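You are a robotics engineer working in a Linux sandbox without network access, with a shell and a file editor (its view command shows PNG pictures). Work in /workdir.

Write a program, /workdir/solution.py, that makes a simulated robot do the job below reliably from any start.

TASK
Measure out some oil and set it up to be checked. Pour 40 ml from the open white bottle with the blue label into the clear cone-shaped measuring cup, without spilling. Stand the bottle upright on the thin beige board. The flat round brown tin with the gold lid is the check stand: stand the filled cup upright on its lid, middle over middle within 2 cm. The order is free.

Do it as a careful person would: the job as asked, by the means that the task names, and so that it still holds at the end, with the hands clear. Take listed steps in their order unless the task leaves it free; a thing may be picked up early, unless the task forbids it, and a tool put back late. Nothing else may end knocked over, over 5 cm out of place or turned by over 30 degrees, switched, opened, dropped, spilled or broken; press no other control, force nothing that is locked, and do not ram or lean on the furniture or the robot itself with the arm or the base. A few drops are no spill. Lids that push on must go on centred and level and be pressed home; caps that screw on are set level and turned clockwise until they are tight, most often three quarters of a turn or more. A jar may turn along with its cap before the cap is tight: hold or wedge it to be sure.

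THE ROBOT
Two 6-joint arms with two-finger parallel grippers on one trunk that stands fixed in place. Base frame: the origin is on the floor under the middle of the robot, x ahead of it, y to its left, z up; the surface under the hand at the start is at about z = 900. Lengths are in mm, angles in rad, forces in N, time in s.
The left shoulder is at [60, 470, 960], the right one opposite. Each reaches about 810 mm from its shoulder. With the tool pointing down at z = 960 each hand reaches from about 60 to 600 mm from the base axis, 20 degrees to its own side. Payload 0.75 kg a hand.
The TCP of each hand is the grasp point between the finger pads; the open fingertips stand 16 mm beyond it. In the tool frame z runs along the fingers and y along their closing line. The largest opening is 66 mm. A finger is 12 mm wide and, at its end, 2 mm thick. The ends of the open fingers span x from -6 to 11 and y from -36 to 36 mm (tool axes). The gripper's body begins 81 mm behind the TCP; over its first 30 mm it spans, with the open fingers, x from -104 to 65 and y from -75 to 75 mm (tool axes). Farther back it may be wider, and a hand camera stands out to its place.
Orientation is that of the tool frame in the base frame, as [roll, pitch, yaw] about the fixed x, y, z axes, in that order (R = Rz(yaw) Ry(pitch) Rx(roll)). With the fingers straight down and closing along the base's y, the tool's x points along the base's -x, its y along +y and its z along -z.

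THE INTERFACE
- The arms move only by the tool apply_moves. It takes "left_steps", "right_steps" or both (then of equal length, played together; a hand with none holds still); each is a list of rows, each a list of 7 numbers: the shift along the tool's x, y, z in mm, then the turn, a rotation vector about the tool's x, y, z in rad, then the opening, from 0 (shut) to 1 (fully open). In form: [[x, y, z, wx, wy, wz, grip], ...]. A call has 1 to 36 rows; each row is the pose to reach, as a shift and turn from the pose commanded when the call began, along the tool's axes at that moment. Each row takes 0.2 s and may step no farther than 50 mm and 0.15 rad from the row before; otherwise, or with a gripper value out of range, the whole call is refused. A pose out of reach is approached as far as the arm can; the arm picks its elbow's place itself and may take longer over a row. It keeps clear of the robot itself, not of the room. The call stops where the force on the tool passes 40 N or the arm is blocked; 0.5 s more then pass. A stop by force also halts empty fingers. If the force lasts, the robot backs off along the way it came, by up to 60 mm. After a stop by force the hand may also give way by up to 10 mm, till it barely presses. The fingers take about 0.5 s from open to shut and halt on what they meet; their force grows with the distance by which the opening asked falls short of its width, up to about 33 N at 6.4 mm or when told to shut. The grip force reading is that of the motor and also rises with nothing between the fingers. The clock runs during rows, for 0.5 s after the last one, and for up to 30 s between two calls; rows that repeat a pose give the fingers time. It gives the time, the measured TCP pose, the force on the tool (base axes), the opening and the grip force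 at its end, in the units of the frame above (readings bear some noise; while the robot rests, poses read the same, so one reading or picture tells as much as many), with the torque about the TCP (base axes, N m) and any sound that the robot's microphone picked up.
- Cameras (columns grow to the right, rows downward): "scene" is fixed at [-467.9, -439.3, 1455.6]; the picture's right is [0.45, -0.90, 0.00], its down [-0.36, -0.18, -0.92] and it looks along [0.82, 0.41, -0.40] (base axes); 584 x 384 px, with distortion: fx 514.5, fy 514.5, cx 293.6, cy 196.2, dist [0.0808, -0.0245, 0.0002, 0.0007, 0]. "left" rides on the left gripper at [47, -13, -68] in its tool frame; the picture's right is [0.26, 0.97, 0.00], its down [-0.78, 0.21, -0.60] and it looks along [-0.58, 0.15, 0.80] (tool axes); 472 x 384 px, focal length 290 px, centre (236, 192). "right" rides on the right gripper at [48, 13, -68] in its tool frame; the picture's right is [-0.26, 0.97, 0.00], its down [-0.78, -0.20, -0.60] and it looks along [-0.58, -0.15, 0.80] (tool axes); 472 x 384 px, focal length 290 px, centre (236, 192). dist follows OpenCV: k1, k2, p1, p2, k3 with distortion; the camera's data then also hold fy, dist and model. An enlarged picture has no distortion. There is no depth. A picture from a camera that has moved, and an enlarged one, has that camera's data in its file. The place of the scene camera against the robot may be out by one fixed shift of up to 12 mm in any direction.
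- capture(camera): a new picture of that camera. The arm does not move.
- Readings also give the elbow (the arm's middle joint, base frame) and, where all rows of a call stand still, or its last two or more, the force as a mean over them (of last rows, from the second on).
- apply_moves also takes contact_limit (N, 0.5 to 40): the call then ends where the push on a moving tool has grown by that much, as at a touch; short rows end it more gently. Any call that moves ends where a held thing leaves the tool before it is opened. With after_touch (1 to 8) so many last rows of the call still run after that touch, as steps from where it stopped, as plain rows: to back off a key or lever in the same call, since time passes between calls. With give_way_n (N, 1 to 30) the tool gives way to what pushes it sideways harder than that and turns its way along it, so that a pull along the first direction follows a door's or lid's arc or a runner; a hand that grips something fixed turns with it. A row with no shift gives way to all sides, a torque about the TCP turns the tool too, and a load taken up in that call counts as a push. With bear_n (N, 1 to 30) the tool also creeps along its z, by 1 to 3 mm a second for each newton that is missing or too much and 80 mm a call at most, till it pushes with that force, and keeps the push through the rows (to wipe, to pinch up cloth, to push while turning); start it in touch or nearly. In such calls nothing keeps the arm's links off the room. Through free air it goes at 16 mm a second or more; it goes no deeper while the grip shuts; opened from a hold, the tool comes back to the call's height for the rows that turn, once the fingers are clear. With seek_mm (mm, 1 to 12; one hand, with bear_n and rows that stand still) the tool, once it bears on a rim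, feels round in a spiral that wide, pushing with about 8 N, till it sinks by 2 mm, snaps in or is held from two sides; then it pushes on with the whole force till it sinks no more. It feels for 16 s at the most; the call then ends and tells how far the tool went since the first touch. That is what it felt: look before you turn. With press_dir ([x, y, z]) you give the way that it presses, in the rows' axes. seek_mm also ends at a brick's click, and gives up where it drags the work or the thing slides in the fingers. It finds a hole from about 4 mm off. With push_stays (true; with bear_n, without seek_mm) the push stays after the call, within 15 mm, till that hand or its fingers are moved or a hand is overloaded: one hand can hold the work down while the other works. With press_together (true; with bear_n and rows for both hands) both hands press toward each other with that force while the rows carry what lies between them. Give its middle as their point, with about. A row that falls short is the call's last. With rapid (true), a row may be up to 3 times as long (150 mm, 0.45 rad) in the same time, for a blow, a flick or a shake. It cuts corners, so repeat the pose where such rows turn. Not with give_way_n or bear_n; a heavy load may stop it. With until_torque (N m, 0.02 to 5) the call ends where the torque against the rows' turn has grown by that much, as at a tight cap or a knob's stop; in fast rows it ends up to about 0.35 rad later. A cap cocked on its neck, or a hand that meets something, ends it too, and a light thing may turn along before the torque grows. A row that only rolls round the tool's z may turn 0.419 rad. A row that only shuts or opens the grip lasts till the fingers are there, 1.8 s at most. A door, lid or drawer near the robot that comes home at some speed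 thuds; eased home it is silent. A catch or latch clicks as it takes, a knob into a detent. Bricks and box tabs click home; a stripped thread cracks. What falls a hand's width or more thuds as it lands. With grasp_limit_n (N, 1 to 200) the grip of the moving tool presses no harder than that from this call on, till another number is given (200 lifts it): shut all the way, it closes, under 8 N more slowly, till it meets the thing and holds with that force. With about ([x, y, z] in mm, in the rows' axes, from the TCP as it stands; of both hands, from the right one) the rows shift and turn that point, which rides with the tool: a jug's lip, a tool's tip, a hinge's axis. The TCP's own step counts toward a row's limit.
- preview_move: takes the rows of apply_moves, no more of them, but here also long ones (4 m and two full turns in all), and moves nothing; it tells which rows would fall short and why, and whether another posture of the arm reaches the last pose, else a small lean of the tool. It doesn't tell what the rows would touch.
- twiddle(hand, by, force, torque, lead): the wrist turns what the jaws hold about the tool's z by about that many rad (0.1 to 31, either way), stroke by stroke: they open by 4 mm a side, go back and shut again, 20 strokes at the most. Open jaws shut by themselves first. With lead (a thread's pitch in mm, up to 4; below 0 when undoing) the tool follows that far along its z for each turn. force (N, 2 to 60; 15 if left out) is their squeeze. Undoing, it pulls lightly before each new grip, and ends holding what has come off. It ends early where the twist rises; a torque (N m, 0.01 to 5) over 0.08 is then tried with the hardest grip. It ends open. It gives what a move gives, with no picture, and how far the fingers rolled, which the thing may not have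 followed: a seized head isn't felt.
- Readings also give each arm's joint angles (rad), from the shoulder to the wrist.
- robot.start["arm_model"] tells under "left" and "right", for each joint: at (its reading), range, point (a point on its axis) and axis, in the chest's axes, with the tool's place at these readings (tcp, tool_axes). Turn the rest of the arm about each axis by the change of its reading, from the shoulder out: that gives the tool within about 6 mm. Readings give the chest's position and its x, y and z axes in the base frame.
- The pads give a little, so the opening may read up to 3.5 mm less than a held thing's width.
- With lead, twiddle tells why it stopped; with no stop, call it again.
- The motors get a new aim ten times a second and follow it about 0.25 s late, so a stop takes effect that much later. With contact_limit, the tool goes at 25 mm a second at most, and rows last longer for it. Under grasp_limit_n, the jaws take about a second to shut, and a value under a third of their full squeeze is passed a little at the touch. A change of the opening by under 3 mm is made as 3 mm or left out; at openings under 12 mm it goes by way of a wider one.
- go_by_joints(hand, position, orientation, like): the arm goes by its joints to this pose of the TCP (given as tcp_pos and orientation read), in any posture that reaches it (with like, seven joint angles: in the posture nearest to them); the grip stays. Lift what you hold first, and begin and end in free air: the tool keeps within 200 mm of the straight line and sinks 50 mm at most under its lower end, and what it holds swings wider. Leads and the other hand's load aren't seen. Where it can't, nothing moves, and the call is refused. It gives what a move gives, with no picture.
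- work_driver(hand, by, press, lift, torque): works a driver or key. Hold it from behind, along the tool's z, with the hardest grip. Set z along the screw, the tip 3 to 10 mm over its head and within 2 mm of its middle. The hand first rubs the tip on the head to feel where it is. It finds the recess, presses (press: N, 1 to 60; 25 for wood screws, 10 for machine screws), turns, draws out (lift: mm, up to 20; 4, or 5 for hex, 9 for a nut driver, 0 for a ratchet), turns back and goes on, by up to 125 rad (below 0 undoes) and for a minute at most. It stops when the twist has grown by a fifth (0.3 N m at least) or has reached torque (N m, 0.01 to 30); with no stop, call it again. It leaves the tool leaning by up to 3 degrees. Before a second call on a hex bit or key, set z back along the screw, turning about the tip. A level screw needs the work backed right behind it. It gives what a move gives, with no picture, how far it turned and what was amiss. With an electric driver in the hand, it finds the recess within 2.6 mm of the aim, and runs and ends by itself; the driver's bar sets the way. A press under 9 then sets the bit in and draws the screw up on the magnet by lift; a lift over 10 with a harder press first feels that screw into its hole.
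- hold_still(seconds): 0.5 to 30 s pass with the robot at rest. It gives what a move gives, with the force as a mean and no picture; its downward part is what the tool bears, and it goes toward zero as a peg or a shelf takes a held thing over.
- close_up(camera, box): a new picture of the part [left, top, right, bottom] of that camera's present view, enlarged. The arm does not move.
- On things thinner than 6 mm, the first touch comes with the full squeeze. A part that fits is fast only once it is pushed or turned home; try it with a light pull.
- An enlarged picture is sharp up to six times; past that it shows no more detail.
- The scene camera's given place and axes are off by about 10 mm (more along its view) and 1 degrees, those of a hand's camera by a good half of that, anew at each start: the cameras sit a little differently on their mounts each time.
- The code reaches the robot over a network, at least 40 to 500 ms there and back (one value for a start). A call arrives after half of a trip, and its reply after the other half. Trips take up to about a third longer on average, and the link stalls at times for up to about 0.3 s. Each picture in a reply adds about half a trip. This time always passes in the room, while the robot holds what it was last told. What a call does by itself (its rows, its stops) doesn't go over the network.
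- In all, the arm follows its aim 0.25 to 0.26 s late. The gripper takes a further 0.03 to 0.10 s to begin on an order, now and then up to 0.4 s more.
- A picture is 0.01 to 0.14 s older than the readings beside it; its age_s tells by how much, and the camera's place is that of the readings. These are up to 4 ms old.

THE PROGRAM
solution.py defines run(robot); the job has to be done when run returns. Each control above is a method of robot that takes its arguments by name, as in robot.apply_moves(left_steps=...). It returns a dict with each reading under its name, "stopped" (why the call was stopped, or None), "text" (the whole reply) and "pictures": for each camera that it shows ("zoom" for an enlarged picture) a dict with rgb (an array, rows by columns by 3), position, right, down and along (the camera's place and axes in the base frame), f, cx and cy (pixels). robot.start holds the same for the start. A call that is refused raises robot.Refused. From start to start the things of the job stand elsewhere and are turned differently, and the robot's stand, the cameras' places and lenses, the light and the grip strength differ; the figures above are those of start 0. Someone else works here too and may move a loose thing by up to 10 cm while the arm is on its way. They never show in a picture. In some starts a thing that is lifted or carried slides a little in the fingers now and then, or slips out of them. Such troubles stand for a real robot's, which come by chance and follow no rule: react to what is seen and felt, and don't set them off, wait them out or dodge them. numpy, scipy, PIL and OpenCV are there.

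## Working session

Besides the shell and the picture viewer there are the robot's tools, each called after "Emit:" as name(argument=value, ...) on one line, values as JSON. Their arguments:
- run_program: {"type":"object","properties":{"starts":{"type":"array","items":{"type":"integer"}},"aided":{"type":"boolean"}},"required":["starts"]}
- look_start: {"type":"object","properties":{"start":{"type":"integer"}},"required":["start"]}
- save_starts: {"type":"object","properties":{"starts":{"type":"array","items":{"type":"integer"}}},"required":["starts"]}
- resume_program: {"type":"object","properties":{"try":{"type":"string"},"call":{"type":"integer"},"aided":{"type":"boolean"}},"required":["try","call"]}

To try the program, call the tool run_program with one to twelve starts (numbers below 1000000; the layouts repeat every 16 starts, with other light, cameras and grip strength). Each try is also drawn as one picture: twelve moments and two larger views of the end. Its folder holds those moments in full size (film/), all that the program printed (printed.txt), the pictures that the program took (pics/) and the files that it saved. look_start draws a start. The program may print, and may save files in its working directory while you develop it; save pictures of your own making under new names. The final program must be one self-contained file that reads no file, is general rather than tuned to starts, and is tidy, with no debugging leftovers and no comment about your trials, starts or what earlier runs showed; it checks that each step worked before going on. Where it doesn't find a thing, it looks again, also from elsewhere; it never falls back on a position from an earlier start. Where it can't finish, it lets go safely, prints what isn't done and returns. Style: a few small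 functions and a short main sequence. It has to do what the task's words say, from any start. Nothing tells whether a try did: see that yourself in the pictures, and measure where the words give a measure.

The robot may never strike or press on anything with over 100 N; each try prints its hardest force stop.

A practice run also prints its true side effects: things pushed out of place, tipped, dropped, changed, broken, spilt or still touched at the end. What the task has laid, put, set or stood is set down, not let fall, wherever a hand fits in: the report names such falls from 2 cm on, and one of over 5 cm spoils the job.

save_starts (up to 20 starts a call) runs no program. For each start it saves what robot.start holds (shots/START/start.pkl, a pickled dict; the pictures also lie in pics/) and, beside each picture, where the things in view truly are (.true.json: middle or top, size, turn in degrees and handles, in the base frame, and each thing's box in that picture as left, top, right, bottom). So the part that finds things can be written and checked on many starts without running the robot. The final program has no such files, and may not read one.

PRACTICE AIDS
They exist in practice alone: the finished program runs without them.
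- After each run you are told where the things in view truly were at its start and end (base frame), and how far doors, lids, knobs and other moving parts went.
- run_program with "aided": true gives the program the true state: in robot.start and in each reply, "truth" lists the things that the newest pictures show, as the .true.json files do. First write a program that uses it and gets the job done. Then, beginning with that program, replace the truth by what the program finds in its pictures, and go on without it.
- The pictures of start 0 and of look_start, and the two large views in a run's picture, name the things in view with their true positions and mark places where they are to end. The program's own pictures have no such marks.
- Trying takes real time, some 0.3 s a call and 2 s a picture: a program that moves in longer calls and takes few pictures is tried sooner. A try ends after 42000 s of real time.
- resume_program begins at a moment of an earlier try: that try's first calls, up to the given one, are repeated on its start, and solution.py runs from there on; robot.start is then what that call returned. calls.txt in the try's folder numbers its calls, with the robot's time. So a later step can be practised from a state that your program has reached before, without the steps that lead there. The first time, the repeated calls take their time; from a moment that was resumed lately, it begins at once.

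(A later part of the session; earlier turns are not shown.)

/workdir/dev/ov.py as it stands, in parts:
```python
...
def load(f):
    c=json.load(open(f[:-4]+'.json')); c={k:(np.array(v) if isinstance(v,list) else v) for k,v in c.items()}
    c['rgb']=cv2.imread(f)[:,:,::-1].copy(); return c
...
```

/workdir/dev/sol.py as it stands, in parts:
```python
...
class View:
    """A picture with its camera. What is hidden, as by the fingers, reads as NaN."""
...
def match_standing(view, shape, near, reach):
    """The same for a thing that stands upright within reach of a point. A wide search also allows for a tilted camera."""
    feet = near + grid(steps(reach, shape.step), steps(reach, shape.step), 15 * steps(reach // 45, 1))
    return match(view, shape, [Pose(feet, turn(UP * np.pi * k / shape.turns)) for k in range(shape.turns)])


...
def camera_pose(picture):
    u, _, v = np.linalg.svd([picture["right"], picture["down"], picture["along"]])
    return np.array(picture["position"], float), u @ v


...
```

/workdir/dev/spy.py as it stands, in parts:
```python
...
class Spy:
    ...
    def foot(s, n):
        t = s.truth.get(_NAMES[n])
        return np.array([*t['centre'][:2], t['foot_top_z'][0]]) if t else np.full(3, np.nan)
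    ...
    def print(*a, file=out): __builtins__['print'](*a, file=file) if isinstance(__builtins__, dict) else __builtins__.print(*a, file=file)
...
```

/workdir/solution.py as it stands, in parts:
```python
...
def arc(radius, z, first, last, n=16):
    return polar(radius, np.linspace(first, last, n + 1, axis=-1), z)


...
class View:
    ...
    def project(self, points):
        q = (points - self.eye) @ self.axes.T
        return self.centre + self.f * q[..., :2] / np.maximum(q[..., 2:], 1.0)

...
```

View /workdir/dev/v.png

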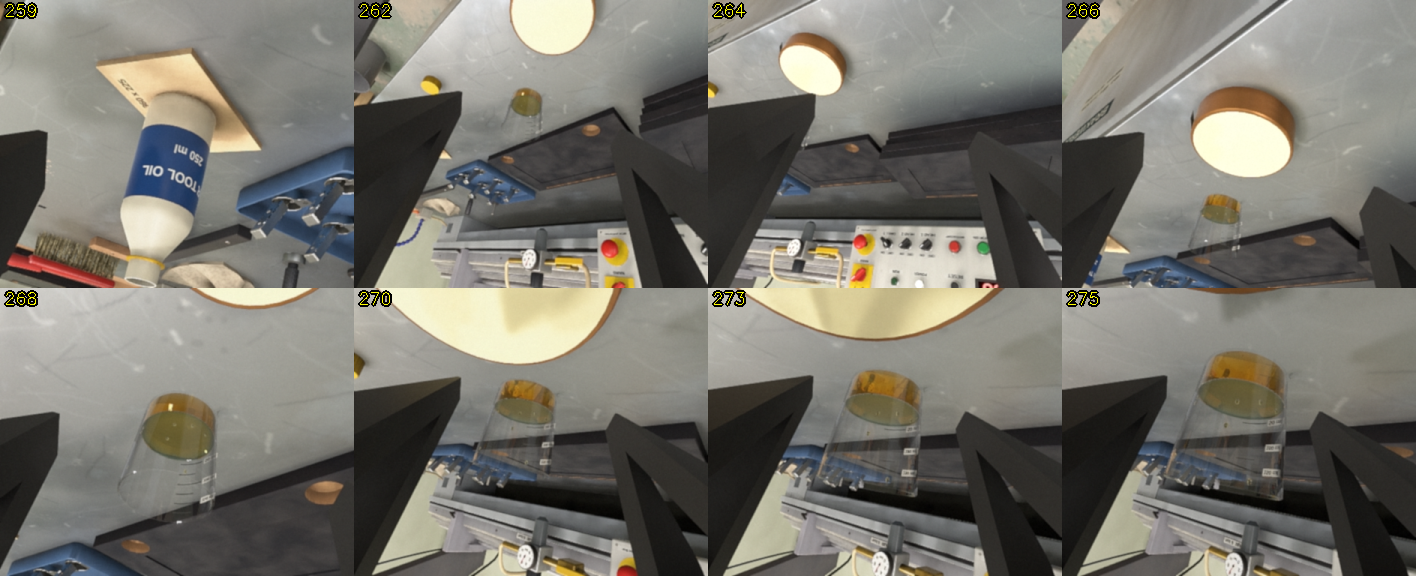

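View /workdir/dev/v2.png

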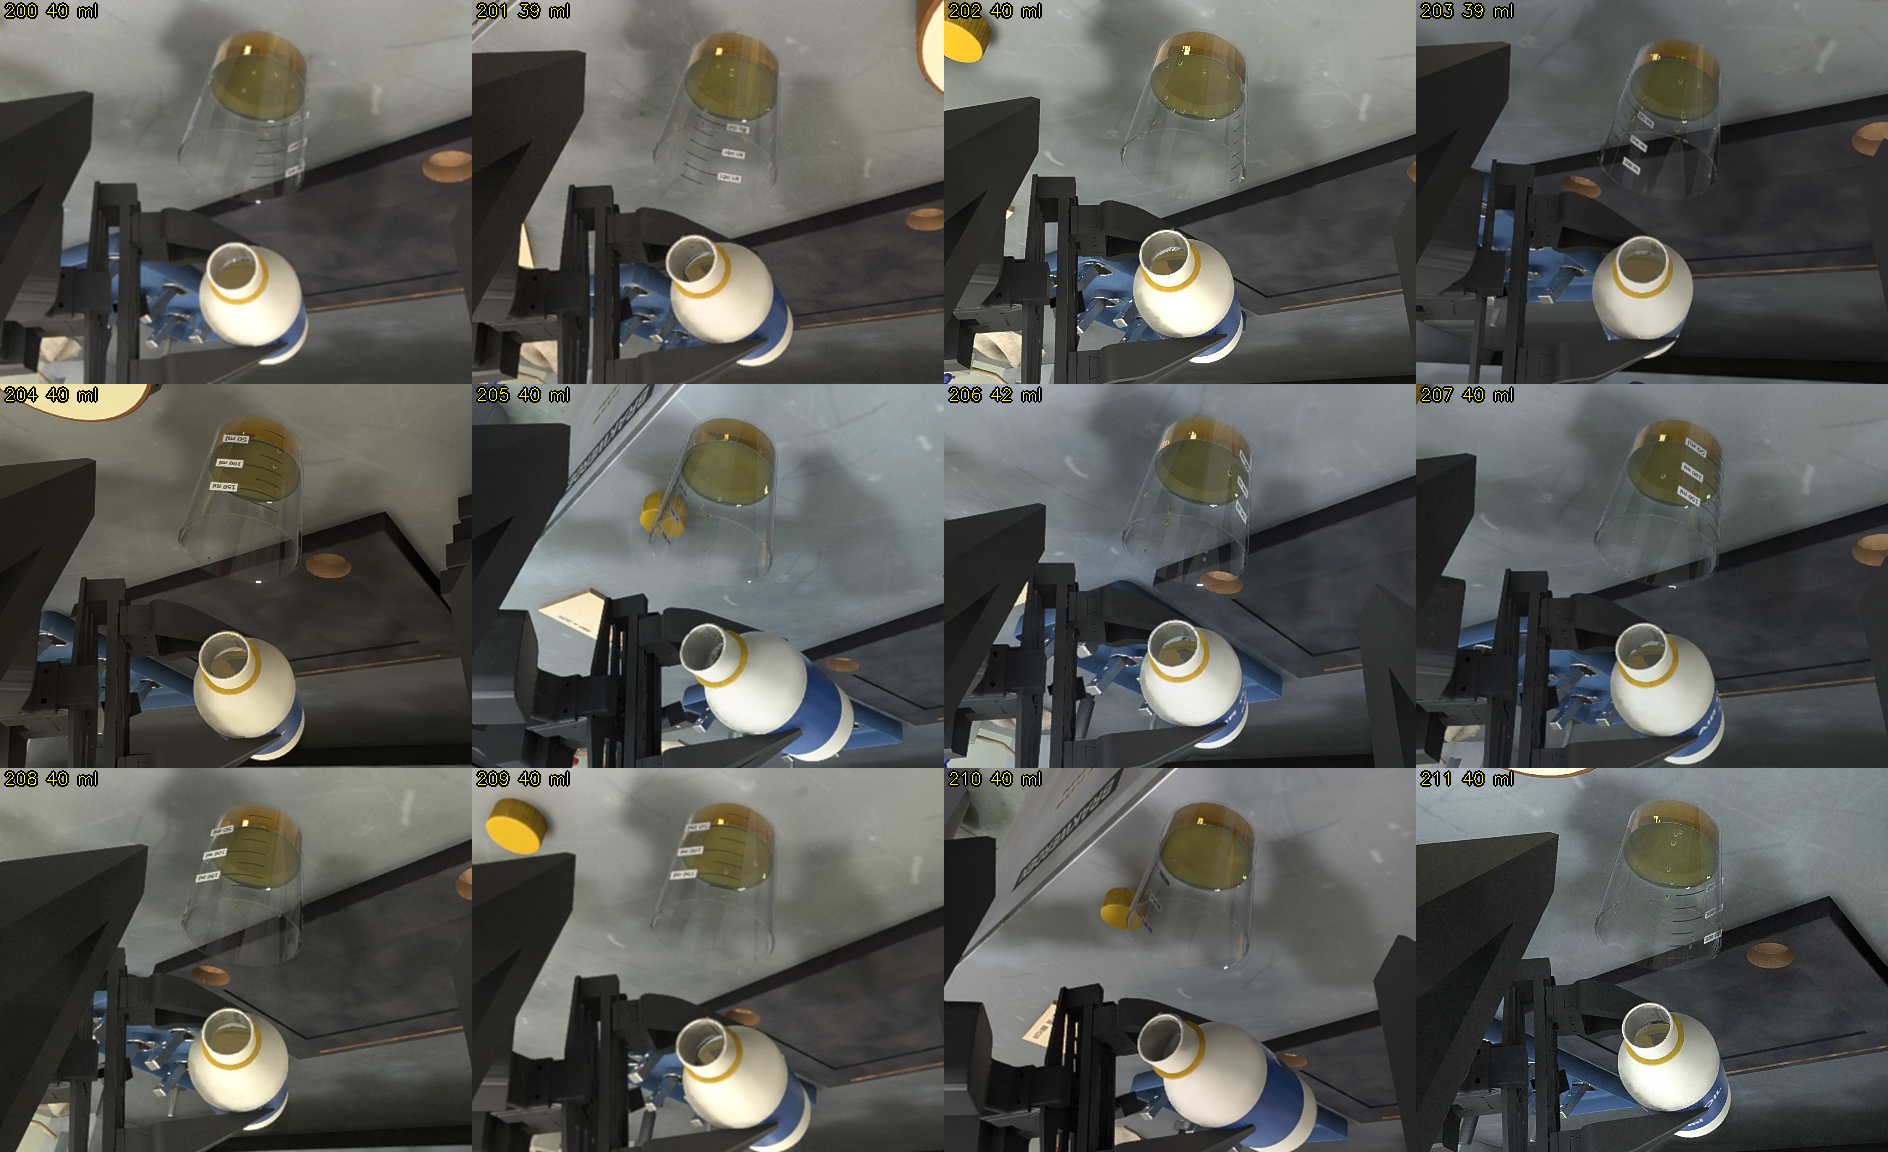

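```bash
cd /workdir; cat > dev/tinwhen.py <<'E'
import cv2,glob,json,numpy as np,os,sys
sys.path.insert(0,'/workdir'); import solution as S
for n in ('252','259','262','264','266','294','319'):
    p=f'runs/041_start200/pics/{n}_zoom'; j=json.load(open(p+'.json')); j['rgb']=cv2.imread(p+'.png')[...,::-1].astype(float)
    eye,axes=S.camera_pose(j); v=S.View(j,eye,axes)
    pose,share=S.match_standing(v,S.TIN,np.array([322.,98,900]),60)
    print(n,'camera',eye.round(),'tin',pose.foot.round(),'share %.2f'%share)
def lab(p,t,s=(472,330)):
    im=cv2.resize(cv2.imread(p),s,interpolation=cv2.INTER_AREA); cv2.putText(im,t,(4,16),0,0.55,(0,0,0),3); cv2.putText(im,t,(4,16),0,0.55,(0,255,255),1); return im
ims=[lab(f,r+' '+os.path.basename(f)) for r in ('202','207') for f in sorted(glob.glob(f'runs/041_start{r}/film/*.png'))[-4:]]
cv2.imwrite('dev/v.png',np.vstack([np.hstack(ims[:4]),np.hstack(ims[4:])]))
E
python3 dev/tinwhen.py; rm -rf __pycache__; python3 - <<'E'
import numpy as np
cup=[(320,67,319,71),(449,164,444,168),(406,124,405,119),(367,138,368,137),(319,42,316,42),(356,161,355,156),(334,193,336,191),(438,236,440,239),(352,171,356,172),(367,160,365,156),(410,283,417,285),(305,73,306,75)]
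bot=[(397,-359,399,-359),(450,-391,448,-392),(444,-373,439,-374),(368,-225,370,-225),(408,-376,409,-374),(378,-353,374,-354),(436,-297,438,-296),(332,-389,331,-383),(298,-377,297,-383),(333,-403,332,-409),(404,-356,404,-356),(305,-323,304,-324)]
for n,a in (('cup',cup),('bottle',bot)):
    a=np.array(a); print(n,np.hypot(*(a[:,:2]-a[:,2:]).T).round(1))
E
```

```text
252 camera [ 221.   47. 1158.] tin [262.  38. 885.] share 0.00
259 camera [ 221.   47. 1157.] tin [262.  38. 885.] share 0.00
262 camera [ 224.  226. 1198.] tin [334. 117. 907.] share 0.72
264 camera [ 164.  374. 1207.] tin [332. 120. 907.] share 0.74
266 camera [ 158.  315. 1131.] tin [330. 115. 909.] share 0.80
294 camera [ 182. -163. 1173.] tin [310.  53. 890.] share 0.93
319 camera [ 182. -161. 1174.] tin [309.  52. 889.] share 0.91
cup [4.1 6.4 5.1 1.4 3.  5.1 2.8 3.6 4.1 4.5 7.3 2.2]
bottle [2.  2.2 5.1 2.  2.2 4.1 2.2 6.1 6.1 6.1 0.  1.4]
```

View /workdir/dev/v.png

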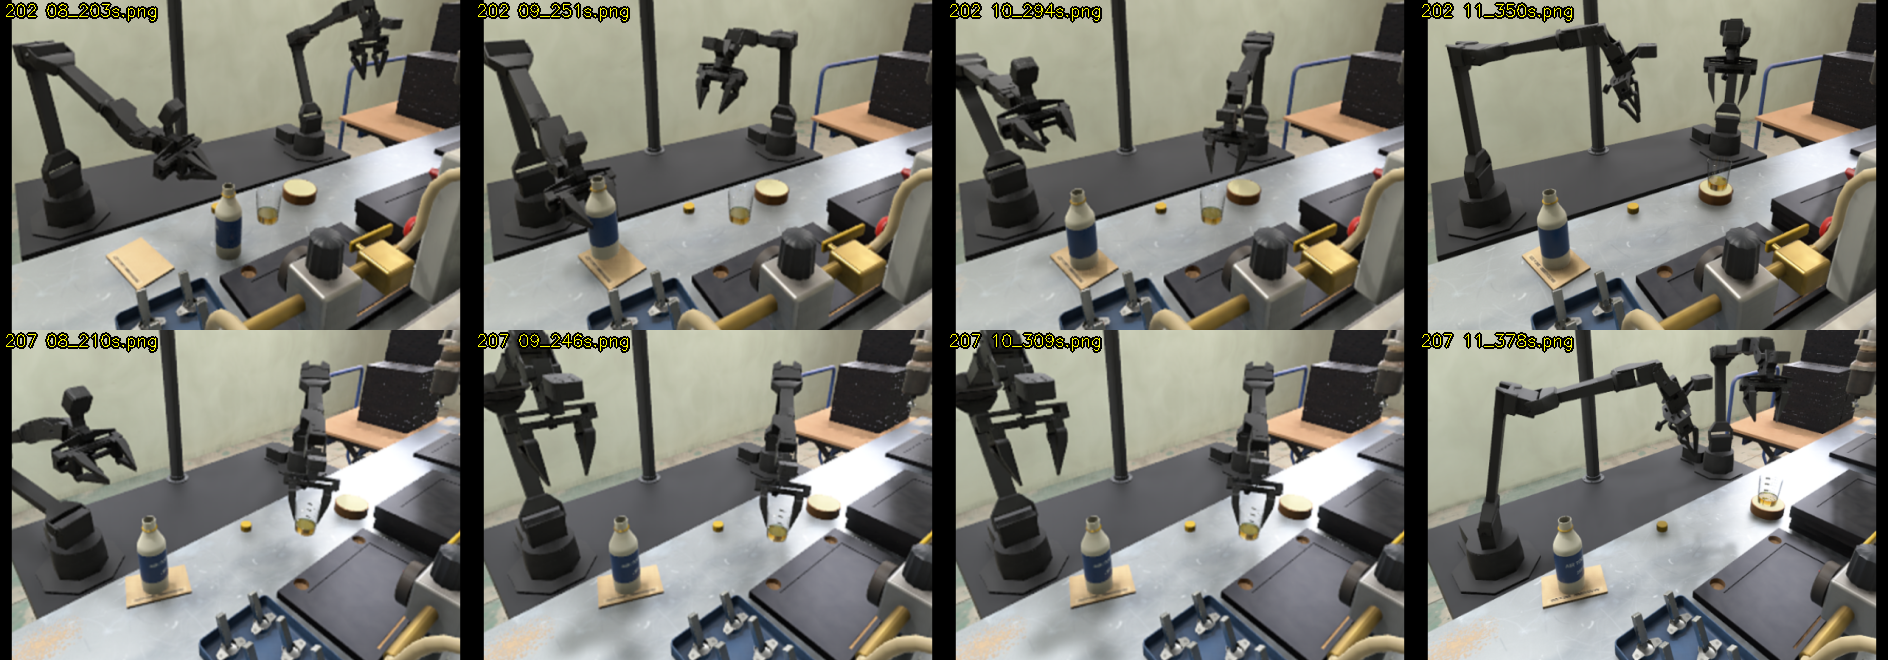

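```bash
cd /workdir; cat > dev/tinwhen2.py <<'E'
import cv2,json,numpy as np,sys
sys.dont_write_bytecode=True
sys.path.insert(0,'/workdir'); import solution as S
ims=[]
for n in ('266','268','270','273'):
    p=f'runs/041_start200/pics/{n}_zoom'; j=json.load(open(p+'.json')); im=cv2.imread(p+'.png'); j['rgb']=im[...,::-1].astype(float)
    eye,axes=S.camera_pose(j); v=S.View(j,eye,axes)
    print(n,'camera',eye.round())
    im=cv2.copyMakeBorder(im,200,0,0,0,cv2.BORDER_CONSTANT)
    for c,col in (((330,115,937),(0,0,255)),((324,61,937),(0,255,0))):
        cv2.polylines(im,[np.int32(v.project(np.array(c)+S.arc(49,0,0,6.29,60))+[0,200])],False,col,2)
    cv2.putText(im,n+' red=old green=new',(4,20),0,0.6,(0,255,255),1); ims.append(im[:420])
cv2.imwrite('dev/v.png',np.hstack(ims))
E
python3 dev/tinwhen2.py; md5sum solution.py
```

```text
266 camera [ 158.  315. 1131.]
268 camera [ 262.  173. 1123.]
270 camera [ 293.  132. 1002.]
273 camera [317. 100. 984.]
6535fad5d1c3cd15cbe755c8ea98adc5  solution.py
```

View /workdir/dev/v.png

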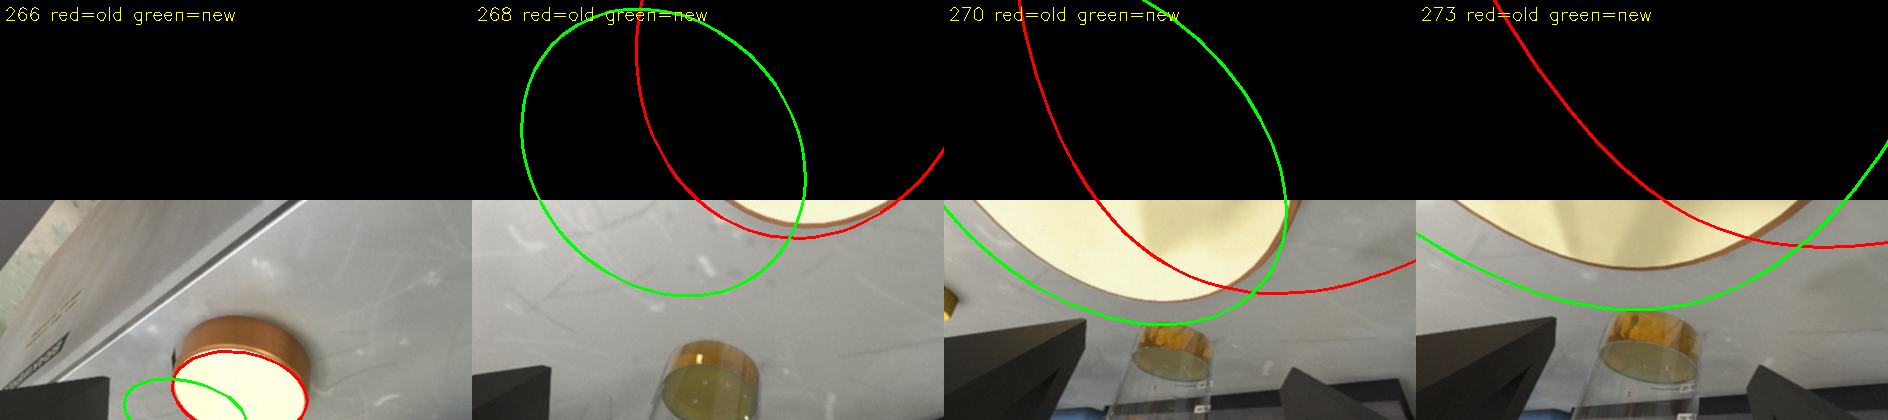

